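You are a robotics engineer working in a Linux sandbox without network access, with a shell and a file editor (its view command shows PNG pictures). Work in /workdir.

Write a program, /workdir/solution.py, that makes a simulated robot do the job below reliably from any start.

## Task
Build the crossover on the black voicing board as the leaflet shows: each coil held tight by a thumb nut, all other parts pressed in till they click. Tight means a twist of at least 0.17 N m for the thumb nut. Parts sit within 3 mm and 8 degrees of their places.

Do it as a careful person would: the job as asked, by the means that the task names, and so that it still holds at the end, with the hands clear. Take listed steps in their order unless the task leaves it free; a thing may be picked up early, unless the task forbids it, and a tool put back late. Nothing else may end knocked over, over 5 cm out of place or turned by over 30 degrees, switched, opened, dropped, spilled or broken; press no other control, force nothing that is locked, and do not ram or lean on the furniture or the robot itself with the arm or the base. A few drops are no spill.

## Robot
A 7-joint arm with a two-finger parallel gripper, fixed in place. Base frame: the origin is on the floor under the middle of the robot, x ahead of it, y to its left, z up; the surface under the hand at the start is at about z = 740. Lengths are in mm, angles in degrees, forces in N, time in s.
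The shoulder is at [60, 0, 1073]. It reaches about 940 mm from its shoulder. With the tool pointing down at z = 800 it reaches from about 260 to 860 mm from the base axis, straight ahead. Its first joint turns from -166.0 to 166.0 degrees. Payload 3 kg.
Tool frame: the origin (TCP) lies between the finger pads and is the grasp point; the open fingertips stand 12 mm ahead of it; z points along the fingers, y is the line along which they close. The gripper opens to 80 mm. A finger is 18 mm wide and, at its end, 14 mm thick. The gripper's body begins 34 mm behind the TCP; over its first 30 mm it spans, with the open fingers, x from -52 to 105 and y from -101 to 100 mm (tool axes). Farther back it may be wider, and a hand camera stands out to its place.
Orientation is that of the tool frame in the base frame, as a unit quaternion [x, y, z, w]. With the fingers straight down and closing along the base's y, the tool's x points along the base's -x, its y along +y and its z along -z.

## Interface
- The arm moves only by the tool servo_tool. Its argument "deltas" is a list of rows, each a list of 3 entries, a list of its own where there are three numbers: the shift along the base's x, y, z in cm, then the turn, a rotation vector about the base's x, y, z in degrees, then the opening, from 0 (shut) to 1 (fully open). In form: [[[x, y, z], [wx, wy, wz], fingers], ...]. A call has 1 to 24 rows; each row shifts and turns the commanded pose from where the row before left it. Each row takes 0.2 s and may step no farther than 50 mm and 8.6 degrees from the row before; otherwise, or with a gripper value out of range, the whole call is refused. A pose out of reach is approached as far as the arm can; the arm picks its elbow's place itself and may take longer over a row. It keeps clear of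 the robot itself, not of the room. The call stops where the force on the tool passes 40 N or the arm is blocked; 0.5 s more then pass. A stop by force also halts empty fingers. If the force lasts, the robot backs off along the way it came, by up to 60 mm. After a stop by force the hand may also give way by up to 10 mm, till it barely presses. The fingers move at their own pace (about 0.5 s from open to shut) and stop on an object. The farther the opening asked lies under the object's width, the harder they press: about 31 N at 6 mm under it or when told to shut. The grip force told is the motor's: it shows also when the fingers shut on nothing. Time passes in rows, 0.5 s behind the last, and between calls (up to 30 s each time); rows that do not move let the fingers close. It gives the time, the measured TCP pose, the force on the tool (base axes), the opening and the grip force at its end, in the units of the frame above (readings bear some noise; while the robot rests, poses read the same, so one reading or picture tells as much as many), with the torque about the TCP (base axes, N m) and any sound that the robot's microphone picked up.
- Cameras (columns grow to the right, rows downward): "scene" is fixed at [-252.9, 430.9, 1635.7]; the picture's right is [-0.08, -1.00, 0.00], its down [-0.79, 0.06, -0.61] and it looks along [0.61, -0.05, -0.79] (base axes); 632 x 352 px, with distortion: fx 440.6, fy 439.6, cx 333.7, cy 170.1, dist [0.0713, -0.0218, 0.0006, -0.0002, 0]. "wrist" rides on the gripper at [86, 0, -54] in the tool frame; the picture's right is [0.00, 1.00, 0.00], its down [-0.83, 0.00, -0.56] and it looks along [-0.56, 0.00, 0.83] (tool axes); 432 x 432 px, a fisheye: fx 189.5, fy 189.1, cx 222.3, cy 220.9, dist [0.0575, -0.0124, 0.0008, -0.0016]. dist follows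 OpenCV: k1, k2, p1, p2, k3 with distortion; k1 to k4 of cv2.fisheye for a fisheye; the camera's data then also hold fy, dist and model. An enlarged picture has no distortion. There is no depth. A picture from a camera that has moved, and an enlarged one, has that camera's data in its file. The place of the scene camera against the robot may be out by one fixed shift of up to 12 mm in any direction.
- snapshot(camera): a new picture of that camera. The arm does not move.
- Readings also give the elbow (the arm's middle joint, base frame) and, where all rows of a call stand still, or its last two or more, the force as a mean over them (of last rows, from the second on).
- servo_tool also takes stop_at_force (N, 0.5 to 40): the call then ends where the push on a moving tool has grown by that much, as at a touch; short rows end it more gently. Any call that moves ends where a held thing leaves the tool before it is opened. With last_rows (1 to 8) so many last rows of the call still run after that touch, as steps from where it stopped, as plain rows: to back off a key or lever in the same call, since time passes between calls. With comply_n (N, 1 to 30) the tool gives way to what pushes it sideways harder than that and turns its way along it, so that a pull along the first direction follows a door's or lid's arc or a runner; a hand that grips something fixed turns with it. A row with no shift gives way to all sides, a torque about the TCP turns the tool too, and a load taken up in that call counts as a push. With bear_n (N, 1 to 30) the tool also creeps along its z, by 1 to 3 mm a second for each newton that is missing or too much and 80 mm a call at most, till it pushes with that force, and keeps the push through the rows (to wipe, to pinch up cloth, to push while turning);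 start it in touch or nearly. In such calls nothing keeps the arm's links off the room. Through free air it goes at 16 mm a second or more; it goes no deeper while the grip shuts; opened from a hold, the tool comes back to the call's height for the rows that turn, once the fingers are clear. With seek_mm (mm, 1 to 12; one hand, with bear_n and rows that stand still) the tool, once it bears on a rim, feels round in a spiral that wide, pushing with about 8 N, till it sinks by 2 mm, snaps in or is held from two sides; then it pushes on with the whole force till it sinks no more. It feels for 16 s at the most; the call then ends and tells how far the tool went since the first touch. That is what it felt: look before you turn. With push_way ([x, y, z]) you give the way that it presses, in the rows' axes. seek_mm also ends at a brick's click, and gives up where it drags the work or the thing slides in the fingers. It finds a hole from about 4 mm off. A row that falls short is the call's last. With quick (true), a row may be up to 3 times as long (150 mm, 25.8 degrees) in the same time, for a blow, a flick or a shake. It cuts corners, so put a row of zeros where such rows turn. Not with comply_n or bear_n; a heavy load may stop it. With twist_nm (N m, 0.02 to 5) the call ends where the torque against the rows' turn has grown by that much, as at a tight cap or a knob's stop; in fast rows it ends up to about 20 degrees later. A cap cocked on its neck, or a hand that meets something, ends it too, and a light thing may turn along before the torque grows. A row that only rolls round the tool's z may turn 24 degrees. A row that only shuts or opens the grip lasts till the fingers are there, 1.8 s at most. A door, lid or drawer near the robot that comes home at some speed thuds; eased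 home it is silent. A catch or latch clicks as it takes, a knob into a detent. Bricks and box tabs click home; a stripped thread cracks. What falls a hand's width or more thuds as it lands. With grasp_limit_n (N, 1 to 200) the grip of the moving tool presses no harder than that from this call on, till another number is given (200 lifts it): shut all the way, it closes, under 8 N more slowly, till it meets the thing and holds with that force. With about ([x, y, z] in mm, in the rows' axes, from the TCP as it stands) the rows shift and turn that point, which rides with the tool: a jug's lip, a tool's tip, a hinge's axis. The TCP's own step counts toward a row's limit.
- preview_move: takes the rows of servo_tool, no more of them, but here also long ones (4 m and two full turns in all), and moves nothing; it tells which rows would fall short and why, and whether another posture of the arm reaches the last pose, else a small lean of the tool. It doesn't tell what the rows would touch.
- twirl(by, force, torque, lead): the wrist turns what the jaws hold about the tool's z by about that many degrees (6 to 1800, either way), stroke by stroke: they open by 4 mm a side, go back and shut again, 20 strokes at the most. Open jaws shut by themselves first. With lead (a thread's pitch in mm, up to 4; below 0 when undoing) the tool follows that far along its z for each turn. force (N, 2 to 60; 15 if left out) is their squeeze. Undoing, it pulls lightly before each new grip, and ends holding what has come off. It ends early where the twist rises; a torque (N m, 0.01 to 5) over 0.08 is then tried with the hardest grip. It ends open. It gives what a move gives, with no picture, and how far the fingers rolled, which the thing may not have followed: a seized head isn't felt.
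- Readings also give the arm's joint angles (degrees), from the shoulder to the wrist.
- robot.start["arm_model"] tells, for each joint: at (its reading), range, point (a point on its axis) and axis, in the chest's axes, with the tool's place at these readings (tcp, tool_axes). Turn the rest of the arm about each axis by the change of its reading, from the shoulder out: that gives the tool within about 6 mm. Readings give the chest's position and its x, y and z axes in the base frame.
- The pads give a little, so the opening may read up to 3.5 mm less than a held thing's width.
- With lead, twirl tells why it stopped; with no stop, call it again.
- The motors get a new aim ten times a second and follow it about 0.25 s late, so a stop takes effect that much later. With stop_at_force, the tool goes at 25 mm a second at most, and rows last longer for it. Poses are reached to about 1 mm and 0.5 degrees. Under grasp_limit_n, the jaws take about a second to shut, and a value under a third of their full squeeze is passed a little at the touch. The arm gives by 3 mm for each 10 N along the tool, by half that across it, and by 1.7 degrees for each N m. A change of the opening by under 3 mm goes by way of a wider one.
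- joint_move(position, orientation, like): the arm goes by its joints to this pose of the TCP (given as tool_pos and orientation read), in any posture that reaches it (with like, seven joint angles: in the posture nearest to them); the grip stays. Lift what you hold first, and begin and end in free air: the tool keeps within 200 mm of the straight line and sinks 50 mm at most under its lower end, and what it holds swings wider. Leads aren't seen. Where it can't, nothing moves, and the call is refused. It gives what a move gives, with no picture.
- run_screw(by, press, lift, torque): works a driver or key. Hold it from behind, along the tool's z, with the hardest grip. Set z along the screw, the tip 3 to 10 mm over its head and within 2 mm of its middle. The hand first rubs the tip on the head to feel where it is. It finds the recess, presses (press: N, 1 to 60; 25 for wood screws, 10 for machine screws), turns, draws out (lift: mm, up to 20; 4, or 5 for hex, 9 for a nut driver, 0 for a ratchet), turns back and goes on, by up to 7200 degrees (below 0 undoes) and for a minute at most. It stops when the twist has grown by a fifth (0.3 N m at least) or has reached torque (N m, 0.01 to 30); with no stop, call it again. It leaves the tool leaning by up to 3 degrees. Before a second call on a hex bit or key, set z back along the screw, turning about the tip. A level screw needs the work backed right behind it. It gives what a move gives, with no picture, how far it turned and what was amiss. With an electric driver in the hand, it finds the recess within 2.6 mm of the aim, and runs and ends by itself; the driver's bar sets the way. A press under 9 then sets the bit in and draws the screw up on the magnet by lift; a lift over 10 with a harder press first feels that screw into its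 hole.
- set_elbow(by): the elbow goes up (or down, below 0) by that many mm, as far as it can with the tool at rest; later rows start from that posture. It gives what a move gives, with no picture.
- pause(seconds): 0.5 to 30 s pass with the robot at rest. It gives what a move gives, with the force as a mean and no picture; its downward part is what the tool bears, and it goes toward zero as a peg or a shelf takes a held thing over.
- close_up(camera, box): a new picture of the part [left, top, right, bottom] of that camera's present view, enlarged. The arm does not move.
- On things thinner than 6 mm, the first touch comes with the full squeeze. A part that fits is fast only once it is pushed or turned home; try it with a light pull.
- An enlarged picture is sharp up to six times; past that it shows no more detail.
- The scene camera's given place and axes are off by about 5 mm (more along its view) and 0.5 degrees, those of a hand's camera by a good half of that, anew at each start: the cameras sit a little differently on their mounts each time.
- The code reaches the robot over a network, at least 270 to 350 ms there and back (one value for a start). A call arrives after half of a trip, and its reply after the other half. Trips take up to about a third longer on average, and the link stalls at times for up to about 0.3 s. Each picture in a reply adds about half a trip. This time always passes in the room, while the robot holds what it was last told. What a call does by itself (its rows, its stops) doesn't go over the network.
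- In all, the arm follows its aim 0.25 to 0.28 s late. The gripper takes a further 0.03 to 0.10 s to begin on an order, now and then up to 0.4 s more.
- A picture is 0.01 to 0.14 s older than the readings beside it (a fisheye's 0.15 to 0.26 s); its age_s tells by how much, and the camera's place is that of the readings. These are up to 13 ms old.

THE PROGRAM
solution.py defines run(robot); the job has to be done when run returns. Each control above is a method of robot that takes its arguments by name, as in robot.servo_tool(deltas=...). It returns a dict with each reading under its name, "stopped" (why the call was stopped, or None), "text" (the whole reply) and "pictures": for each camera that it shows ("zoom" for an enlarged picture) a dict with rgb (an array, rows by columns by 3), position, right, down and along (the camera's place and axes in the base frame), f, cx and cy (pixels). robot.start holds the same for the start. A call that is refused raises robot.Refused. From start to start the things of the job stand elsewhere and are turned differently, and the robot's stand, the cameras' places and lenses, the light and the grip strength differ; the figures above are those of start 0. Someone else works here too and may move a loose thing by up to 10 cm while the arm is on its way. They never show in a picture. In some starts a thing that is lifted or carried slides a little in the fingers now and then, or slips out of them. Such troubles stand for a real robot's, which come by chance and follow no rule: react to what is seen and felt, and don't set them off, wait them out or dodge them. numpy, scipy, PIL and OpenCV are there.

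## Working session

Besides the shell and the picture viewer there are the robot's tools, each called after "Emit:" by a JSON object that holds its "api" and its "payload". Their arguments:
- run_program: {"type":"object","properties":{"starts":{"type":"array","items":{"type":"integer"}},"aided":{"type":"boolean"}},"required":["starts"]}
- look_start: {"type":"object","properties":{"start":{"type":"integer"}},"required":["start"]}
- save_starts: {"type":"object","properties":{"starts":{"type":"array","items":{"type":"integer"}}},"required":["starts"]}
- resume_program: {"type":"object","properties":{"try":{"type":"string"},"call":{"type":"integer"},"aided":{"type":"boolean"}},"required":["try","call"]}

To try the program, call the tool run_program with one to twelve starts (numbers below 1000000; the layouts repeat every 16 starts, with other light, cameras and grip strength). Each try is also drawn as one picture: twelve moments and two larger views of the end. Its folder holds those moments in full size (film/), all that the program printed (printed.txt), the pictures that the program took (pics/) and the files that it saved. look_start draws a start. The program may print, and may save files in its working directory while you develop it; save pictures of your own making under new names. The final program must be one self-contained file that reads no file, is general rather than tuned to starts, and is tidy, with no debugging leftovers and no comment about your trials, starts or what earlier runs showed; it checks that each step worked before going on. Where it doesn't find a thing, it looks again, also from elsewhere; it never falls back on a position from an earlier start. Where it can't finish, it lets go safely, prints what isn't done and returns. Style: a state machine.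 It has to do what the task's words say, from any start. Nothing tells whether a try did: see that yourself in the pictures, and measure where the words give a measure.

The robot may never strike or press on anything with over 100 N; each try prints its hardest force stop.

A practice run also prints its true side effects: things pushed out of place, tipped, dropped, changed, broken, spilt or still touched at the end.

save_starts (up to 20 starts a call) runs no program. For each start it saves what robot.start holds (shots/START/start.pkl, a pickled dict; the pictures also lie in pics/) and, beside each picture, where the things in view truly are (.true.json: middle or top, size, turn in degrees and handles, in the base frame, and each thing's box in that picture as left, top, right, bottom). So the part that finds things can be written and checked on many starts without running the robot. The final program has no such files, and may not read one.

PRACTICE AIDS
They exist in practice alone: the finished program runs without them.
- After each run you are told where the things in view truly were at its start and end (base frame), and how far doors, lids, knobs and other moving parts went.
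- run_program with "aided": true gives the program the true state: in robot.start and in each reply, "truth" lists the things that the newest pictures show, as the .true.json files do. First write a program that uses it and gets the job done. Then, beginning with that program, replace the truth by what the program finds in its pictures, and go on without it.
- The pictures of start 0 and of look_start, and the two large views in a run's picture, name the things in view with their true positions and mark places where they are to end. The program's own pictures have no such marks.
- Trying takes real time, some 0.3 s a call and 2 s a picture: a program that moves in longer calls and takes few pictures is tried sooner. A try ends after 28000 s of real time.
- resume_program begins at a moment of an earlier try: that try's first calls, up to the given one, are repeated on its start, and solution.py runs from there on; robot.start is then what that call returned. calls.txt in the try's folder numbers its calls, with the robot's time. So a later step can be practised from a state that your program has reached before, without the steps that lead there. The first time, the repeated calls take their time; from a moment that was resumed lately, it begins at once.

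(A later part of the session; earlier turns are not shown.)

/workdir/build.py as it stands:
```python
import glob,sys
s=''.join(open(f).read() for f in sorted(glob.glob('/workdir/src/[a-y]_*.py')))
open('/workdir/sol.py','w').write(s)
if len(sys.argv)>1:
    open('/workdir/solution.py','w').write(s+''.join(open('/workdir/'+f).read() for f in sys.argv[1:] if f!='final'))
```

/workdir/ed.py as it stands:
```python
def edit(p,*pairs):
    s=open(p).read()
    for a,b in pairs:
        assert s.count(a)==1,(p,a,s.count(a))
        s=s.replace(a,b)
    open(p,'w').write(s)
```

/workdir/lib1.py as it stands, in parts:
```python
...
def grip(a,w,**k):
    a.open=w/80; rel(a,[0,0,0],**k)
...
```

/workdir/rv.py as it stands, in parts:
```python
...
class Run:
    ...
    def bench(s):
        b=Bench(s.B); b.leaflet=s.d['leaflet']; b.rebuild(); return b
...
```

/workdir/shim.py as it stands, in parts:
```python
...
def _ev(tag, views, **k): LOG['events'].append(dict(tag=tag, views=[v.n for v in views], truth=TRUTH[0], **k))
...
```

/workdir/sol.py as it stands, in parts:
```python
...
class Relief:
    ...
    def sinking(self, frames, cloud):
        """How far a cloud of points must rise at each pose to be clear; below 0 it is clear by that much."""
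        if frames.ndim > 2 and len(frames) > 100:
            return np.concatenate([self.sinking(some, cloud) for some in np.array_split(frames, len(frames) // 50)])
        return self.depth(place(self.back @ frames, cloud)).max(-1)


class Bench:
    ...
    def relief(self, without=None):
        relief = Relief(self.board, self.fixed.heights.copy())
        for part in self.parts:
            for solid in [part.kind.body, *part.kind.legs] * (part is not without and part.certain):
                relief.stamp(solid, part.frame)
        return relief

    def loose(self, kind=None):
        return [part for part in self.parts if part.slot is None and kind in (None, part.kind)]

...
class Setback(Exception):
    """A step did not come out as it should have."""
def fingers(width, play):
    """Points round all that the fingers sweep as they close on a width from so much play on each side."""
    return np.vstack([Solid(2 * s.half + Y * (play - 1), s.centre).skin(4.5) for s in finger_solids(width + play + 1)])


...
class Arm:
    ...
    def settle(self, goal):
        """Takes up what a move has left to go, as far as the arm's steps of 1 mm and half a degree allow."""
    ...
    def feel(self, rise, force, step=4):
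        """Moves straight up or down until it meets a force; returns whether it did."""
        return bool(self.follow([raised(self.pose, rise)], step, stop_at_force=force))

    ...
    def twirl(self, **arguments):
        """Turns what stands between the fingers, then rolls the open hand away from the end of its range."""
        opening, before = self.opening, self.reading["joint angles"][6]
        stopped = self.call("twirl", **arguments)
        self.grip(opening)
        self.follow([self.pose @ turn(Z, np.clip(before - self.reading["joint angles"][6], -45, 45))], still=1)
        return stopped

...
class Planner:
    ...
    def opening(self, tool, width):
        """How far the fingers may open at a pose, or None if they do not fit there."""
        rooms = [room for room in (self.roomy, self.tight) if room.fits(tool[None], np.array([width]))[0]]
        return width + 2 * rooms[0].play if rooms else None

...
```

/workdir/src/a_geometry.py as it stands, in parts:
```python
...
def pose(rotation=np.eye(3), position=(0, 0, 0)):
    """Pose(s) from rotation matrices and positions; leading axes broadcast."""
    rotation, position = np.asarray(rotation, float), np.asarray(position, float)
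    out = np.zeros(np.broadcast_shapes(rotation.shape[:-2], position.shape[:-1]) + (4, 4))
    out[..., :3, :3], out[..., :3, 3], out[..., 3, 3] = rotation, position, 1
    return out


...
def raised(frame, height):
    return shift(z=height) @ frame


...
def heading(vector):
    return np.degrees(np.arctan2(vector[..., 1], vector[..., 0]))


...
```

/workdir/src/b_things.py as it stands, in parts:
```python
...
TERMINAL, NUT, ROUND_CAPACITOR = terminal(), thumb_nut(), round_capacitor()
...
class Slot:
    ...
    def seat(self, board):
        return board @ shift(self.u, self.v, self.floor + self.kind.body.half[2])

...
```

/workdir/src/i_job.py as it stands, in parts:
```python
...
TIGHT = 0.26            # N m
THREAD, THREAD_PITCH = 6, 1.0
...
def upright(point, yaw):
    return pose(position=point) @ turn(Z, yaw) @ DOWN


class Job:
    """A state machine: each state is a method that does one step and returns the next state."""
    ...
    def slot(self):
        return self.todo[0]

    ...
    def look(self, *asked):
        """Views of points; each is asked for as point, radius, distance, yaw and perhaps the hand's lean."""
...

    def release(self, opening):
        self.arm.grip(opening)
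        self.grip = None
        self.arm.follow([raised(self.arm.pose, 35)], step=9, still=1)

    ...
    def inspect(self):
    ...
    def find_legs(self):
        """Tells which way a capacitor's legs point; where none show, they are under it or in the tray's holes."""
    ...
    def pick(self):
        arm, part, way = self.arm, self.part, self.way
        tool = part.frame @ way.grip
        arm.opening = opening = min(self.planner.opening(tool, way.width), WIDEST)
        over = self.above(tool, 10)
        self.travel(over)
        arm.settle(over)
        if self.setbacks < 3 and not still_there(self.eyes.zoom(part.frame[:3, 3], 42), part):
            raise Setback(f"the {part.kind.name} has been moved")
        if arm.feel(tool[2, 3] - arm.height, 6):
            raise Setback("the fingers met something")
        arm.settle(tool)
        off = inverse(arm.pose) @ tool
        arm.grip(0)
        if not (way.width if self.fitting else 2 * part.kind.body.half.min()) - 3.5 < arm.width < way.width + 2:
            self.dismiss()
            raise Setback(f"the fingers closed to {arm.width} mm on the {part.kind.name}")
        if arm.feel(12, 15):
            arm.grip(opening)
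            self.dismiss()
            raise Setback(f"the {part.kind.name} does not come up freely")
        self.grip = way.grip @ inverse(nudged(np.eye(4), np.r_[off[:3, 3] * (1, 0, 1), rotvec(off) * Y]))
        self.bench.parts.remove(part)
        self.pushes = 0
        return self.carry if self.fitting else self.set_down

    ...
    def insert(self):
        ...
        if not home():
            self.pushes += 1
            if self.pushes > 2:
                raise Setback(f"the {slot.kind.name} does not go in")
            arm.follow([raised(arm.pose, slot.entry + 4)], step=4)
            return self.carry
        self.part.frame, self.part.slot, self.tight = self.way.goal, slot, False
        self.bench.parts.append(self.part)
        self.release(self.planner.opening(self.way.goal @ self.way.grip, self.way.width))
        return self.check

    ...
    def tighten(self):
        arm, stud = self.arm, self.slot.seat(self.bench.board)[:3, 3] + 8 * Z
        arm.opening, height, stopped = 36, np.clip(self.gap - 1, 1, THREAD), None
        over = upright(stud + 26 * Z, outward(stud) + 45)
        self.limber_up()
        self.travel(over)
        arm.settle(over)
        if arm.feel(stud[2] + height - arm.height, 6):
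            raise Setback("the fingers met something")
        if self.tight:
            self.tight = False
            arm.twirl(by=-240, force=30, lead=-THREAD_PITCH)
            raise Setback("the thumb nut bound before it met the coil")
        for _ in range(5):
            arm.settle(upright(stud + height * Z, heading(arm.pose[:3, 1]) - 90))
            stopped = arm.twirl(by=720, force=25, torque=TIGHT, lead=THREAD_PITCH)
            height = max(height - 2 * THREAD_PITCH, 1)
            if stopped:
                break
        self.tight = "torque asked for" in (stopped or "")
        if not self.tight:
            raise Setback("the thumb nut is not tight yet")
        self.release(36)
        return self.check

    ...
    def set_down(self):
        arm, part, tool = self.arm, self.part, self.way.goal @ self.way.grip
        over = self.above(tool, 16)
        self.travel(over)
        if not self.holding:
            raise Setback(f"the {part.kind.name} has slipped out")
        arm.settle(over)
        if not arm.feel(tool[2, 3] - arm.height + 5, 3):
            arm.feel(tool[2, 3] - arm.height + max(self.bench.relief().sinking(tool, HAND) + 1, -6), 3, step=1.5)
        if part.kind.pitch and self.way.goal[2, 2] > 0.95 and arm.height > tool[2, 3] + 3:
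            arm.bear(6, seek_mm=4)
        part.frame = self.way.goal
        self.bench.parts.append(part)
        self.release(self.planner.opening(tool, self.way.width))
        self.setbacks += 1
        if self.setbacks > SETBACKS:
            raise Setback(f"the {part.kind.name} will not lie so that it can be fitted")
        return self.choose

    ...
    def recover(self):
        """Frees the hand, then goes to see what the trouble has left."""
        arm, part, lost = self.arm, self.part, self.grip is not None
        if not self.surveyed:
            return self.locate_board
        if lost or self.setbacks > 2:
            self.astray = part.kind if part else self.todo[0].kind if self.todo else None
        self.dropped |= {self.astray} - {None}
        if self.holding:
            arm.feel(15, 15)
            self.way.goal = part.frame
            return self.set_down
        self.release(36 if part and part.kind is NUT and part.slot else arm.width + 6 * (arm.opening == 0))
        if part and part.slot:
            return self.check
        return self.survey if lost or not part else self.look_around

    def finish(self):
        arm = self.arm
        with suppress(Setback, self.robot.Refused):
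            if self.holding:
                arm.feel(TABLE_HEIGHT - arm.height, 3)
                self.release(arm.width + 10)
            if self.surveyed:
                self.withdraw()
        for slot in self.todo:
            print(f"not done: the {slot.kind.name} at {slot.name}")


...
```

```bash
cd /workdir && grep -n -B4 -A3 "passed its limit" runs/031_start50/log.txt | cut -c1-220; grep -n -i "limit\|40 N" runs/031_start50/calls.txt | head -5; head -3 runs/031_start50/calls.txt; echo === 53; sed -n '/C3: the yellow/,$p' runs/031_start53/log.txt | grep -v "unwound\|scan" | cut -c1-200
```

```text
153-    hand 67 0.57 [0. 0. 0.] [0. 0. 0.] TRUE [ 0.3 -0.1  1. ] yaw -7 tilt 0 | expected 
154-> insert t=742 j3=22
155-      servo 22 [-0.84  0.19 16.3 ] [ 0.1 -0.  -0.1] F [-0.6, -0.9, -1.9] w 55.5   row 15: FORCE
156-      servo 8 bear_n=8 seek_mm=4 [-2.54 -0.24 -1.9 ] [-0.1 -0.1 -0.3] F [0.17, -0.04, 5.34] w 54.8   
157:      servo 1 [-2.05 -1.15 -1.6 ] [-0.1 -0.2 -0.3] F [-0.23, -1.6, 1.99] w 68.9   row 1: the force on the tool passed its limit at 40 N (the readings are from after the sto
158-    seat TRUE [-0.9 -1.2  0.7] yaw -12 tilt 0
159-    check 68 0.61 0.0 TRUE [-0.9 -1.2  0.7] yaw -12 tilt 0
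160-L1: the cream coil is in place
1 0.2 s snapshot
2 2.1 s preview_move
3 7.9 s servo_tool
=== 53
C3: the yellow capacitor is in place
> inspect t=1492 j3=6
    locate round capacitor 0.54 [274.2   5.    9.3] yaw 49 tilt 90 TRUE [0.2 0.5 1.2] yaw -179 tilt 90 1s
> find_legs t=1507 j3=-9
    legs 0.30 [274.2   4.9   9.6] yaw -132 tilt 89 x [-0.46  0.43  0.78] TRUE [0.2 0.6 0.9] yaw 2 tilt 90
    way fit 25.0 [-8.  0. 12.] [ 538.  -18. -301.   67.   34.  -14.] [ 579.   -0. -275.   51.  -41.   33.] 1s
> pick t=1537 j3=1
    there 94 True 1.2 TRUE [0.2 0.6 0.9] yaw 2 tilt 90
    w 23.6 grip [-7.72  0.   12.38]
    hand 95 0.67 [-4.17  0.    3.62] [-0. -0.  0.] TRUE [-0.3  0.4  5.4] yaw 30 tilt 1 | expected TRUE [-0.1  0.2 -0.1] yaw 30 tilt 1
> insert t=1557 j3=-25
      servo 7 [-0.09 -0.13  2.25] [-0.1 -0.1  0.1] F [-0.7, -0.6, 0.4] w 23.6   row 7: FORCE
      servo 8 bear_n=8 seek_mm=4 [ 1.51 -0.33  1.55] [0.3 0.2 0.8] F [-0.77, 0.02, 7.7] w 24.2   
      servo 8 bear_n=8 seek_mm=4 [-7.88 -4.54 -4.85] [-0.9 -1.9  1.5] F [-0.59, 0.25, 7.23] w 24.2   row 8: it sank and bears again, or is held from two sides
      servo 8 bear_n=16 [-8.78 -3.44 -5.65] [-1.2 -1.7  1.6] F [-3.18, 1.65, 15.01] w 24.2   
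    hand 96 0.74 [0. 0. 0.] [0. 0. 0.] TRUE [-1.   0.8  6.3] yaw 25 tilt 2 | expected 
> insert t=1597 j3=-23
      servo 7 [-0.39  1.17  1.35] [-0.3  0.3  0.4] F [0.1, -0.2, 0.5] w 24.2   row 7: FORCE
      servo 8 bear_n=8 seek_mm=6 [-6.89 -0.34  0.75] [-0.3  0.2  0.5] F [0.18, -0.35, 7.77] w 24.2   
      servo 8 bear_n=8 seek_mm=6 [-10.08  -2.04  -5.95] [-0.3 -0.4  0.5] F [-1.04, -0.65, 6.73] w 24.2   row 8: it sank and bears again, or is held from two sides
      servo 8 bear_n=16 [-10.18  -1.64  -6.15] [-0.5 -0.3  0.3] F [-4.26, -0.23, 14.61] w 24.2   
    hand 97 0.73 [0. 0. 0.] [0. 0. 0.] TRUE [-0.2  0.3  6.7] yaw 24 tilt 0 | expected 
> insert t=1634 j3=-21
      servo 7 [1.01 0.67 0.85] [ 0.1  0.1 -0.2] F [-0.2, 0.5, 0.8] w 24.2   row 7: FORCE
      servo 8 bear_n=8 seek_mm=8 [-8.88 -1.44 -6.35] [-0.3  0.7 -2.1] F [-0.39, 0.82, 7.14] w 24.2   row 8: it sank and bears again, or is held from two sides
      servo 8 bear_n=8 seek_mm=8 [-17.19   5.15  -7.15] [-0.5 -0.4 -2.9] F [-0.34, -0.53, 7.42] w 24.1   
      servo 8 bear_n=16 [-17.39   5.35  -7.65] [-0.8 -0.3 -3. ] F [0.4, -0.28, 14.81] w 24.1   
insert: the round capacitor does not go in
> recover t=1669 j3=-19
> set_down t=1671 j3=-19
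      servo 4 [-4.71  3.19  7.57] [0.  0.2 0.2] F [-1.2, -1.1, 0.4] w 24.1   row 4: FORCE
> inspect t=1684 j3=9
    locate round capacitor 0.37 [241.1 -32.5  16. ] yaw 86 tilt 0 TRUE [29.7 39.4 -2.1] yaw 143 tilt 90 2s
    locate round capacitor 0.55 [274.1   4.1   9.3] yaw 48 tilt 90 TRUE [-0.7  0.5  1.2] yaw -179 tilt 90 2s
> find_legs t=1697 j3=-5
    legs 0.00 [241.2 -32.6  15.7] yaw 86 tilt 0 x [ 1.   -0.07  0.  ] TRUE [29.5 39.4 -1.8] yaw 143 tilt 90
    way fit 25.0 [-0. -0.  2.] [ 498.  -15. -297.   60.    0.   -0.] [ 576.   -1. -286.   46.    0.   -0.] 2s
> pick t=1723 j3=-3
    there 102 True 1.79 TRUE [29.7 39.4 -2.1] yaw -131 tilt 90
    w 24.1 grip [0.73 0.   1.63]
    hand 103 0.50 [0. 0. 0.] [0. 0. 0.] TRUE [148.3 -53.4 -36.7] yaw -131 tilt 90 | expected 
> insert t=1740 j3=-4
      servo 6 [0.5  0.19 5.  ] [0.1 0.3 0.3] F [0.5, 0.5, -0.1] w 24.1   row 5: FORCE
      servo 8 bear_n=8 seek_mm=4 [ 0.    0.28 -0.3 ] [-0.   0.1  0.3] F [-1.01, -0.23, 6.91] w 24.1 snap  row 8: it sank and bears again, or is held from two sides
    seat TRUE [148.7 -55.2 -13.1] yaw -131 tilt 90
C4: the round capacitor is in place
> inspect t=1758 j3=-4
    locate round capacitor 0.56 [274.    4.3   9.3] yaw 49 tilt 90 TRUE [-0.6  0.3  1.2] yaw 180 tilt 90 2s
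> find_legs t=1771 j3=-11
    legs 0.34 [273.9   4.4   9.5] yaw -132 tilt 89 x [-0.47  0.42  0.78] TRUE [-0.5  0.2  1. ] yaw 1 tilt 90
    way fit 25.0 [-0.  0.  6.] [ 541.  -17. -301.   67.   33.  -15.] [ 513.   -1. -285. -128.   41.  -32.] 1s
> pick t=1802 j3=1
    there 108 True 1.06 TRUE [-0.5  0.2  1. ] yaw 1 tilt 90
    w 23.8 grip [-0.1   0.    5.89]
    hand 109 0.67 [-4.75 -0.    2.81] [ 0.  1. -0.] TRUE [-0.4  0.1  4.7] yaw 24 tilt 1 | expected TRUE [ 0.1 -0.3 -0.8] yaw 24 tilt 1
> insert t=1827 j3=8
      servo 6 [0.51 0.49 2.21] [-0.2 -0.   0.1] F [0.1, -0.5, 1.4] w 23.8   row 6: FORCE
      servo 8 bear_n=8 seek_mm=4 [-0.79 -0.41  1.71] [ 0.1 -0.3  1. ] F [-0.39, -0.18, 7.66] w 23.8   
      servo 8 bear_n=8 seek_mm=4 [ 2.22 -9.61 -4.29] [0.2 1.  0.4] F [-0.77, 0.2, 7.36] w 24.1   row 8: it sank and bears again, or is held from two sides
      servo 8 bear_n=16 [ 2.71 -8.91 -4.59] [0.5 0.6 0.5] F [-3.02, 1.17, 14.02] w 24.1   
    hand 110 0.69 [0. 0. 0.] [-0. -5. -0.] TRUE [-0.4 -0.7  5.6] yaw 22 tilt 8 | expected TRUE [-0.2 -0.9  5.6] yaw 22 tilt 8
> insert t=1874 j3=8
      servo 6 [-0.51  0.88  1.58] [-0.2  0.1  0.1] F [-1.5, -0.6, -0.5] w 24.1   row 6: FORCE
      servo 8 bear_n=8 seek_mm=6 [ 0.3  -2.52  1.08] [ 0.1 -1.2 -0.1] F [-1.2, 0.26, 7.47] w 24.1   row 8: it sank and bears again, or is held from two sides
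      servo 8 bear_n=8 seek_mm=6 [-5.81 -1.22  0.68] [ 0.2 -1.2  0. ] F [-0.67, -0.23, 7.64] w 24.1   
      servo 8 bear_n=16 [-5.41 -1.02  0.58] [ 0.3 -1.4  0.1] F [-3.56, 0.72, 15.03] w 24.1   
    hand 111 0.67 [ 1.75 -0.5  -1.85] [-0.  2.  0.] TRUE [-0.3  0.2  4.4] yaw 22 tilt 2 | expected TRUE [-0.3 -0.5  6.9] yaw 22 tilt 2
> insert t=1913 j3=7
      servo 6 [ 0.4  -1.61  3.63] [-0.   0.2  0.1] F [-2.2, 0.6, 0.5] w 24.1   row 5: FORCE
      servo 8 bear_n=8 seek_mm=8 [-1.19 -6.71  3.13] [ 0.1 -1.  -0.1] F [-0.58, -0.19, 7.43] w 24.1   
      servo 8 bear_n=8 seek_mm=8 [-2.09 -7.21  3.03] [ 0.1 -0.9  0.9] F [0.38, -0.53, 7.79] w 24.1   
      servo 8 bear_n=16 [-2.89 -6.71  2.93] [ 0.1 -1.   1.1] F [-3.72, -2.67, 14.91] w 24.1   
insert: the round capacitor does not go in
> recover t=1956 j3=7
> set_down t=1958 j3=7
      servo 8 [-3.22  2.33  1.39] [ 1.7 -1.4 -0.3] F [0.5, 0.3, 0.5] w 24.1   row 6: FORCE
> inspect t=1974 j3=2
    locate round capacitor 0.53 [271.9   1.7   8.4] yaw 48 tilt 91 TRUE [-0.5 -0.1  1.9] yaw -179 tilt 90 1s
> find_legs t=1992 j3=-0
    legs 0.33 [271.9   1.7   9.4] yaw -131 tilt 89 x [-0.72  0.63  0.27] TRUE [-0.5 -0.2  1.1] yaw 0 tilt 90
    way fit 25.0 [-4. -0.  6.] [ 538.  -17. -299. -114.   47.  -21.] [ 510.   -1. -286.   17.   11.  -36.] 1s
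> pick t=2020 j3=1
    there 116 True 1.09 TRUE [-0.5 -0.2  1.1] yaw 0 tilt 90
    w 24.1 grip [-4.39 -0.    6.04]
    hand 117 0.47 [0. 0. 0.] [-0. -0.  0.] TRUE [ 0.6 -0.4 -0.3] yaw -2 tilt 1 | expected 
> insert t=2045 j3=-7
      servo 7 [-0.19  0.69  8.02] [-0.1  0.1 -0.1] F [0.4, 1.2, -0.2] w 24.1   row 5: FORCE
      servo 8 bear_n=8 seek_mm=4 [-0.99  2.69  0.92] [ 0.1 -1.1 -1. ] F [-0.57, 0.36, 7.0] w 24.0 snap  row 8: it sank and bears again, or is held from two sides
    seat TRUE [-0.3  1.7  1.9] yaw 0 tilt 2
C5: the round capacitor is in place
> finish t=2063 j3=-8
```

```bash
cd /workdir && echo === 47; sed -n '/C4: the round/,/pick: the fingers closed/p' runs/031_start47/log.txt | grep -v "unwound\|scan" | cut -c1-190; echo === 52; grep -B8 "pick: the hand did not" runs/031_start52/log.txt | cut -c1-190; echo; cat runs/031_start*/log.txt | awk '$1=="there"{print $3, ($4<0.3?"<0.3":$4<0.5?"0.3-0.5":$4<0.7?"0.5-0.7":">0.7")}' | sort | uniq -c
```

```text
=== 47
C4: the round capacitor is in place
> inspect t=1762 j3=-3
    locate round capacitor 0.33 [364.  -19.3  -5.7] yaw 89 tilt 90 TRUE [-0.5 -1.   2.3] yaw 1 tilt 95 2s
> find_legs t=1784 j3=-2
    legs 0.24 [363.8 -19.6  -4.9] yaw 89 tilt 90 x [ 0.74 -0.02  0.67] TRUE [-0.4 -0.8  1.5] yaw 1 tilt 95
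    way fit 25.0 [ 0.  0. 12.] [ 492.  -25. -313.  -66.   48.   21.] [ 474.    5. -279.  133.   27.   26.] 1s
> pick t=1802 j3=-12
    there 111 True 1.23 TRUE [-0.4 -0.8  1.5] yaw 1 tilt 95
    w 24.0 grip [ 0.08  0.   11.64]
    hand 112 0.39 [0. 0. 0.] [-0.  0. -0.] TRUE [ 1.3  1.8 -0.2] yaw -40 tilt 5 | expected 
> insert t=1828 j3=35
      servo 7 [0.25 0.27 7.29] [ 0.  -0.1 -0.1] F [-0.1, -0.1, 0.0] w 23.6   row 4: FORCE
      servo 8 bear_n=8 seek_mm=4 [ 2.05 -9.83  6.79] [-0.2 -0.3  1.1] F [-1.02, -0.23, 7.63] w 23.6   
      servo 8 bear_n=8 seek_mm=4 [  3.45 -11.63   1.09] [-0.1 -0.2  1.1] F [-0.3, -0.44, 6.75] w 23.6   row 8: it sank and bears again, or is held from two sides
      servo 8 bear_n=16 [  3.55 -11.33   0.89] [-0.  -0.1  1.2] F [-3.54, 0.21, 15.01] w 23.6   
    hand 113 0.46 [0. 0. 0.] [ 0. -6. -0.] TRUE [0.6 0.6 1. ] yaw -36 tilt 5 | expected TRUE [0.4 0.3 1. ] yaw -36 tilt 5
> insert t=1862 j3=36
      servo 7 [0.33 1.22 7.6 ] [ 0.2 -0.2  0.1] F [2.9, 0.2, 0.7] w 23.6   row 4: FORCE
      servo 8 bear_n=8 seek_mm=6 [-6.27  2.42  7.  ] [0.3 0.3 0.2] F [-0.14, -0.39, 7.8] w 23.6   
      servo 8 bear_n=8 seek_mm=6 [-9.97  1.62  0.2 ] [-0.2 -0.5  0.1] F [-0.79, -0.34, 6.64] w 23.6   row 8: it sank and bears again, or is held from two sides
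      servo 8 bear_n=16 [-10.37   2.22   0.  ] [-0.1 -0.2  0.1] F [-3.09, 0.22, 14.86] w 23.6   
    hand 114 0.40 [0. 0. 0.] [ 0. -0.  0.] TRUE [0.7 0.7 0.2] yaw -35 tilt 1 | expected 
> insert t=1900 j3=36
      servo 7 [0.73 0.82 7.2 ] [-0.1 -0.5 -0.1] F [2.4, 0.9, 1.4] w 23.6   row 4: FORCE
      servo 8 bear_n=8 seek_mm=8 [-5.17  1.72  6.7 ] [-0.2  0.1  0.2] F [-0.4, -0.44, 7.74] w 23.6   
      servo 8 bear_n=8 seek_mm=8 [-9.37  1.42  0.  ] [-0.5 -2.2  0.1] F [-0.7, -0.47, 6.58] w 23.6   row 8: it sank and bears again, or is held from two sides
      servo 8 bear_n=16 [-9.07  2.22  0.  ] [-0.5 -1.7  0.1] F [-4.08, 0.37, 14.93] w 23.6   
insert: the round capacitor does not go in
> recover t=1930 j3=35
> set_down t=1932 j3=36
      servo 17 [ 0.43 -0.83 46.81] [-5.9  0.1 -0.1] F [0.3, 0.4, -1.3] w 0.1   row 16: the held thing left the tool
set_down: stopped in row 16: the held thing left the tool; the commanded pose is now the measured one
> recover t=1942 j3=-0
> survey t=1945 j3=-1
> inspect t=2007 j3=-14
    locate round capacitor 0.20 [139.6  59.8  19. ] yaw 90 tilt 180 TRUE [214.3 -82.1 -17.9] yaw -21 tilt 125 2s
> find_legs t=2026 j3=15
    legs 0.16 [139.6  59.8  18.8] yaw -27 tilt 179 x [-0.45 -0.89  0.01] TRUE [214.4 -82.1 -17.7] yaw 96 tilt 125
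    way fit 25.0 [-4. -0.  0.] [ 524.    2. -297.   73.    7.   -2.] [ 468.    5. -289.   70.    7.   -3.] 1s
> pick t=2051 j3=0
    there 127 True 0.64 TRUE [214.3 -82.1 -10.9] yaw 69 tilt 125
pick: the fingers closed to 4.5 mm on the round capacitor
=== 52
> find_legs t=1938 j3=-7
    unwound [-36. -15.  -2. 146.  -1.  49.  21.] 
    legs 0.05 [ 404.2 -100.6   -5.7] yaw 171 tilt 91 x [ 0.15  0.97 -0.21] TRUE [-0.5  0.8  1.3] yaw -0 tilt 90
    legs 0.31 [ 404.2 -100.    -5.6] yaw 171 tilt 92 x [ 0.16  0.97 -0.21] TRUE [-0.5  0.2  1.1] yaw 0 tilt 90
    unwound [-38. -15.  -1. 146.  -0.  49.  45.] 
    way fit 25.0 [0. 0. 6.] [ 462.  -39. -317.  210.   23.  -40.] [ 531.   -1. -284.  169.    9.   44.] 1s
> pick t=1987 j3=-1
      servo 23 [ 425.1 -293.4  834.4] F [0.8, 0.2, 0.1] w 34.9  SHORT 
pick: the hand did not get to its place

      5 False <0.3
      3 True 0.5-0.7
    224 True >0.7
```

```bash
cd /workdir && ls -la runs/*/data.pkl 2>/dev/null | awk '{print $9}' | cut -d/ -f2 | cut -d_ -f1 | uniq -c | tr '\n' ';'; echo; for f in runs/0{28,29,30,31}_start*/log.txt; do awk -v f=$(echo $f | cut -d/ -f2) '/locate round/{r=1} /locate (red|blue|yellow|thumb|term|white|green|cream|orange|grey)/{r=0} /^    legs/{l=$0} /^    hand/{ if (r && l ~ /tilt (8|9)[0-9] x/) {match($0,/yaw [-0-9]+ tilt [0-9]+/); y=substr($0,RSTART,RLENGTH); match($0,/TRUE \[[^]]*\]/); t=substr($0,RSTART,RLENGTH); match(l,/x \[[^]]*\]/); split(l,a," "); print f, a[2], substr(l,RSTART,RLENGTH), y, t}; l=""}' $f; done | cut -c1-130; sed -n '148,154p' runs/031_start50/log.txt | cut -c1-170
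```

```text
      1 007;      4 011;     12 012;      1 021;      4 022;      1 029;
028_start12 0.38 x [-0.02 -0.21  0.98] yaw -179 tilt 2 TRUE [2.  0.2 0.7]
028_start13 0.28 x [ 0.24 -0.58  0.78] yaw -87 tilt 90 TRUE [  99.7 -213.   -50.6]
028_start13 0.47 x [ 0.73 -0.65  0.21] yaw 179 tilt 1 TRUE [-0.3 -0.2  0.7]
028_start14 0.28 x [-0.31 -0.95  0.05] yaw -176 tilt 1 TRUE [ 0.1 -0.1  4.7]
028_start14 0.41 x [0.1  0.12 0.99] yaw -180 tilt 0 TRUE [  0.6  60.4 -22.9]
028_start15 0.31 x [ 1.  0. -0.] yaw -2 tilt 2 TRUE [ 0.6 -1.  -0.9]
028_start15 0.31 x [ 1.   -0.    0.02] yaw -3 tilt 2 TRUE [-0.7 -0.4  0.3]
028_start33 0.35 x [-0.9   0.42  0.1 ] yaw -1 tilt 1 TRUE [ 0.3 -1.5  0.3]
028_start34 0.34 x [-0.25 -0.92  0.31] yaw -1 tilt 1 TRUE [-0.  -0.5 -0.1]
028_start36 0.41 x [-0.06 -0.99  0.16] yaw -178 tilt 22 TRUE [-0.5 -1.   1.3]
028_start36 0.38 x [-0.06 -0.99  0.16] yaw -180 tilt 21 TRUE [-0.3 -0.7 -0. ]
028_start36 0.36 x [-0.07 -0.99  0.1 ] yaw -179 tilt 23 TRUE [-0.4 -1.8  1.6]
028_start36 0.36 x [-0.07 -0.99  0.16] yaw -177 tilt 21 TRUE [-0.2 -0.8  0.5]
028_start36 0.34 x [-0.06 -0.98  0.21] yaw -172 tilt 18 TRUE [ 0.  -1.   2.6]
028_start36 0.36 x [-0.06 -0.67  0.74] yaw 175 tilt 1 TRUE [1.5 1.3 0.2]
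028_start36 0.39 x [0.41 0.84 0.36] yaw -180 tilt 3 TRUE [ -0.8  61.8 -20.5]
028_start40 0.38 x [ 0.72 -0.67  0.17] yaw -163 tilt 0 TRUE [-21.4  63.5 -48.9]
028_start42 0.28 x [ 0.78  0.3  -0.54] yaw 11 tilt 1 TRUE [-17.   41.8 -49.7]
028_start42 0.31 x [ 0.58  0.24 -0.78] yaw 0 tilt 1 TRUE [ -0.8  59.6 -17.3]
028_start43 0.37 x [0.26 0.95 0.16] yaw -91 tilt 90 TRUE [166.6 -59.3 -33.8]
028_start43 0.35 x [0.71 0.69 0.16] yaw 180 tilt 1 TRUE [-0.6 -0.5  0.7]
029_start0 0.33 x [-0.97 -0.13  0.21] yaw -0 tilt 0 TRUE [-0.4 -0.6  0.5]
029_start0 0.34 x [-0.67 -0.74  0.1 ] yaw 0 tilt 0 TRUE [ -0.7  59.1 -22.8]
029_start1 0.37 x [-0.9   0.41  0.16] yaw 3 tilt 1 TRUE [-0.2 -1.3  0.7]
029_start10 0.35 x [-0.53 -0.68  0.5 ] yaw 0 tilt 0 TRUE [  0.4  60.1 -24.2]
029_start2 0.36 x [0.7  0.69 0.16] yaw 2 tilt 2 TRUE [ 0.1  1.4 -0.1]
029_start4 0.34 x [-0.18  0.72  0.67] yaw -9 tilt 90 TRUE [ 283.4 -160.4  -69.6]
029_start4 0.36 x [-0.93 -0.01  0.36] yaw 160 tilt 1 TRUE [-0.   0.7  0. ]
029_start8 0.39 x [0.62 0.13 0.78] yaw -0 tilt 0 TRUE [  1.   60.9 -21.9]
029_start9 0.36 x [-0.51 -0.18  0.84] yaw -178 tilt 1 TRUE [ 0.6 -0.7 -0.6]
030_start22 0.31 x [0.7  0.33 0.63] yaw -0 tilt 1 TRUE [0.7 0.6 4.7]
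030_start22 0.28 x [ 0.93 -0.04  0.36] yaw 0 tilt 2 TRUE [  1.3  60.8 -23.1]
030_start26 0.31 x [-0.18 -0.51  0.84] yaw -180 tilt 0 TRUE [  0.3  58.8 -22.3]
030_start30 0.31 x [ 0.31  0.95 -0.  ] yaw -2 tilt 1 TRUE [-0.4  0.5 -0.4]
030_start30 0.43 x [0.1  0.13 0.99] yaw 0 tilt 2 TRUE [  1.4  58.1 -21.8]
031_start44 0.27 x [0.36 0.34 0.87] yaw 177 tilt 1 TRUE [ 1.4 -0.3  0. ]
031_start45 0.37 x [0.9  0.34 0.26] yaw -172 tilt 1 TRUE [-0.3  0.  -0.2]
031_start45 0.30 x [ 0.01 -0.63  0.78] yaw 1 tilt 2 TRUE [  2.4  61.1 -21.6]
031_start45 0.29 x [ 0.01 -0.54  0.84] yaw 0 tilt 2 TRUE [  0.8  61.1 -20.7]
031_start46 0.31 x [ 0.31  0.95 -0.  ] yaw -0 tilt 0 TRUE [-0.4  0.2  0.2]
031_start46 0.44 x [0.06 0.15 0.99] yaw 0 tilt 1 TRUE [ -0.2  58.8 -19.5]
031_start47 0.24 x [ 0.74 -0.02  0.67] yaw -40 tilt 5 TRUE [ 1.3  1.8 -0.2]
031_start47 0.30 x [-0.87  0.27  0.41] yaw 174 tilt 1 TRUE [ 0.7  0.  -0.5]
031_start48 0.35 x [-0.25 -0.96  0.16] yaw 0 tilt 1 TRUE [ -0.1  61.1 -24.9]
031_start49 0.36 x [-0.9   0.42  0.16] yaw -1 tilt 1 TRUE [ 0.1 -0.8 -0.3]
031_start50 0.37 x [ 0.65 -0.67  0.36] yaw 1 tilt 1 TRUE [ 0.7 -0.   0.2]
031_start51 0.34 x [ 0.95 -0.31 -0.05] yaw 176 tilt 2 TRUE [ 0.2 -0.7 -0. ]
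031_start51 0.39 x [0.03 0.78 0.63] yaw 0 tilt 2 TRUE [  1.1  60.  -23.1]
031_start52 0.35 x [0.4  0.82 0.41] yaw 171 tilt 90 TRUE [ 281.6 -158.7  -51. ]
031_start52 0.35 x [-0.67  0.06  0.74] yaw 163 tilt 2 TRUE [ 0.2  0.9 -0.4]
031_start53 0.30 x [-0.46  0.43  0.78] yaw 30 tilt 1 TRUE [-0.3  0.4  5.4]
031_start53 0.34 x [-0.47  0.42  0.78] yaw 24 tilt 1 TRUE [-0.4  0.1  4.7]
031_start53 0.33 x [-0.72  0.63  0.27] yaw -2 tilt 1 TRUE [ 0.6 -0.4 -0.3]
031_start54 0.37 x [-0.46  0.86  0.21] yaw 178 tilt 1 TRUE [0.3 0.3 1.2]
031_start54 0.32 x [-0.93  0.35  0.1 ] yaw -0 tilt 0 TRUE [ -0.1  59.8 -22.4]
    locate cream coil 0.65 [-321.7  164.4   -5. ] yaw 46 tilt 0 TRUE [-0.1 -0.5  0.7] yaw -7 tilt 0 0s
    way fit 56.0 [-0. -0.  2.] [ 726.   72. -319.   19.    0.   -0.] [ 555.   57. -301.   78.    0.   -0.] 2s
> pick t=718 j3=22
    there 66 True 0.88 TRUE [-0.1 -0.5  0.7] yaw -7 tilt 0
    w 55.5 grip [-0.26 -0.    1.99]
    hand 67 0.57 [0. 0. 0.] [0. 0. 0.] TRUE [ 0.3 -0.1  1. ] yaw -7 tilt 0 | expected 
> insert t=742 j3=22
```

```bash
cd /workdir && cp -r src tmp/src_031 && python3 - <<'E'
from ed import edit
edit('src/i_job.py',
 ('''        if arm.feel(tool[2, 3] - arm.height, 6):
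            raise Setback("the fingers met something")
        arm.settle(tool)
''','''        lowest = raised(tool, max(self.planner.relief.sinking(tool, fingers(way.width, 2.5)) + 2.8, 0))
        if arm.feel(lowest[2, 3] - arm.height, 6):
            raise Setback("the fingers met something")
        arm.settle(lowest)
'''),
 ('self.release(self.planner.opening(self.way.goal @ self.way.grip, self.way.width))','self.release()'),
 ('self.release(self.planner.opening(tool, self.way.width))','self.release()'),
 ('self.release(36 if part and part.kind is NUT and part.slot else arm.width + 6 * (arm.opening == 0))','self.release()'),
 ('self.release(arm.width + 10)','self.release()'),
 ('''    def release(self, opening):
        self.arm.grip(opening)
''','''    def release(self):
        if self.arm.opening == 0:
            self.arm.grip(self.arm.width + 7.5)
'''),
 ('''        arm, stud = self.arm, self.slot.seat(self.bench.board)[:3, 3] + 8 * Z
        arm.opening, height, stopped = 36, np.clip(self.gap - 1, 1, THREAD), None
''','''        """Turns the thumb nut till it is felt to be tight; if it is not, or is so too early, backs it off for a new try."""
        arm, stud = self.arm, self.slot.seat(self.bench.board)[:3, 3] + 8 * Z
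        arm.opening, height = 36, np.clip(self.gap - 1, 1, THREAD)
'''),
 ('''        if self.tight:
            self.tight = False
            arm.twirl(by=-240, force=30, lead=-THREAD_PITCH)
            raise Setback("the thumb nut bound before it met the coil")
        for _ in range(5):
            arm.settle(upright(stud + height * Z, heading(arm.pose[:3, 1]) - 90))
            stopped = arm.twirl(by=720, force=25, torque=TIGHT, lead=THREAD_PITCH)
            height = max(height - 2 * THREAD_PITCH, 1)
            if stopped:
                break
        self.tight = "torque asked for" in (stopped or "")
        if not self.tight:
            raise Setback("the thumb nut is not tight yet")
        self.release(36)
''','''        bound, self.tight = self.tight, False
        for turns in () if bound else (2.3, 2.3, 2.3, 2):
            arm.settle(upright(stud + height * Z, heading(arm.pose[:3, 1]) - 90))
            stopped = arm.twirl(by=round(360 * turns), force=25, torque=TIGHT, lead=THREAD_PITCH)
            height = max(height - turns * THREAD_PITCH, 1)
            if stopped:
                self.tight = "torque asked for" in stopped
                break
        if not self.tight:
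            arm.twirl(by=-200, force=50, lead=-THREAD_PITCH)
            raise Setback("the thumb nut is not tight on the coil yet")
        self.release()
'''))
E
cat > p_legs.py <<'E'


def PRE(job):
    def probe(self):
        for part in sorted(self.bench.loose(ROUND_CAPACITOR), key=lambda p: -p.score)[:2]:
            self.part = part
            try:
                self.inspect()
                part = self.part; c = part.frame[:3, 3]
                if abs(part.frame[2, 2]) > 0.95: continue
                located = part.frame
                self.find_legs()
                yaw = heading(part.frame[:3, 2])
                views = self.look(*((c, 40, 170, yaw + side, pitch) for side, pitch in ((75, -10), (25, -10), (0, -10), (0, -30), (-25, -10), (-75, -10))))
                _ev('more', views, frame=part.frame, located=located)
            except Setback as e: print(e)
        return None
    probe.__name__ = 'choose'; Job.choose = probe
E
python3 build.py shim.py p_legs.py; cat runs/031_start*/log.txt | awk '/^> tighten/{n=0} $1=="twirl"{n+=$3; if (/asked/) printf "%d ", n}'
```

```text
2640 2757 2181 3053 437 2394 2171 2197 2197 2257 2251 2181 2192 2197 2171 2283 2177 2187 2226 2187 2250 2187 2268 2171 2187 2187 2181 2197 2181 2171 2171 2197 2191 2181 2171 2191 
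```

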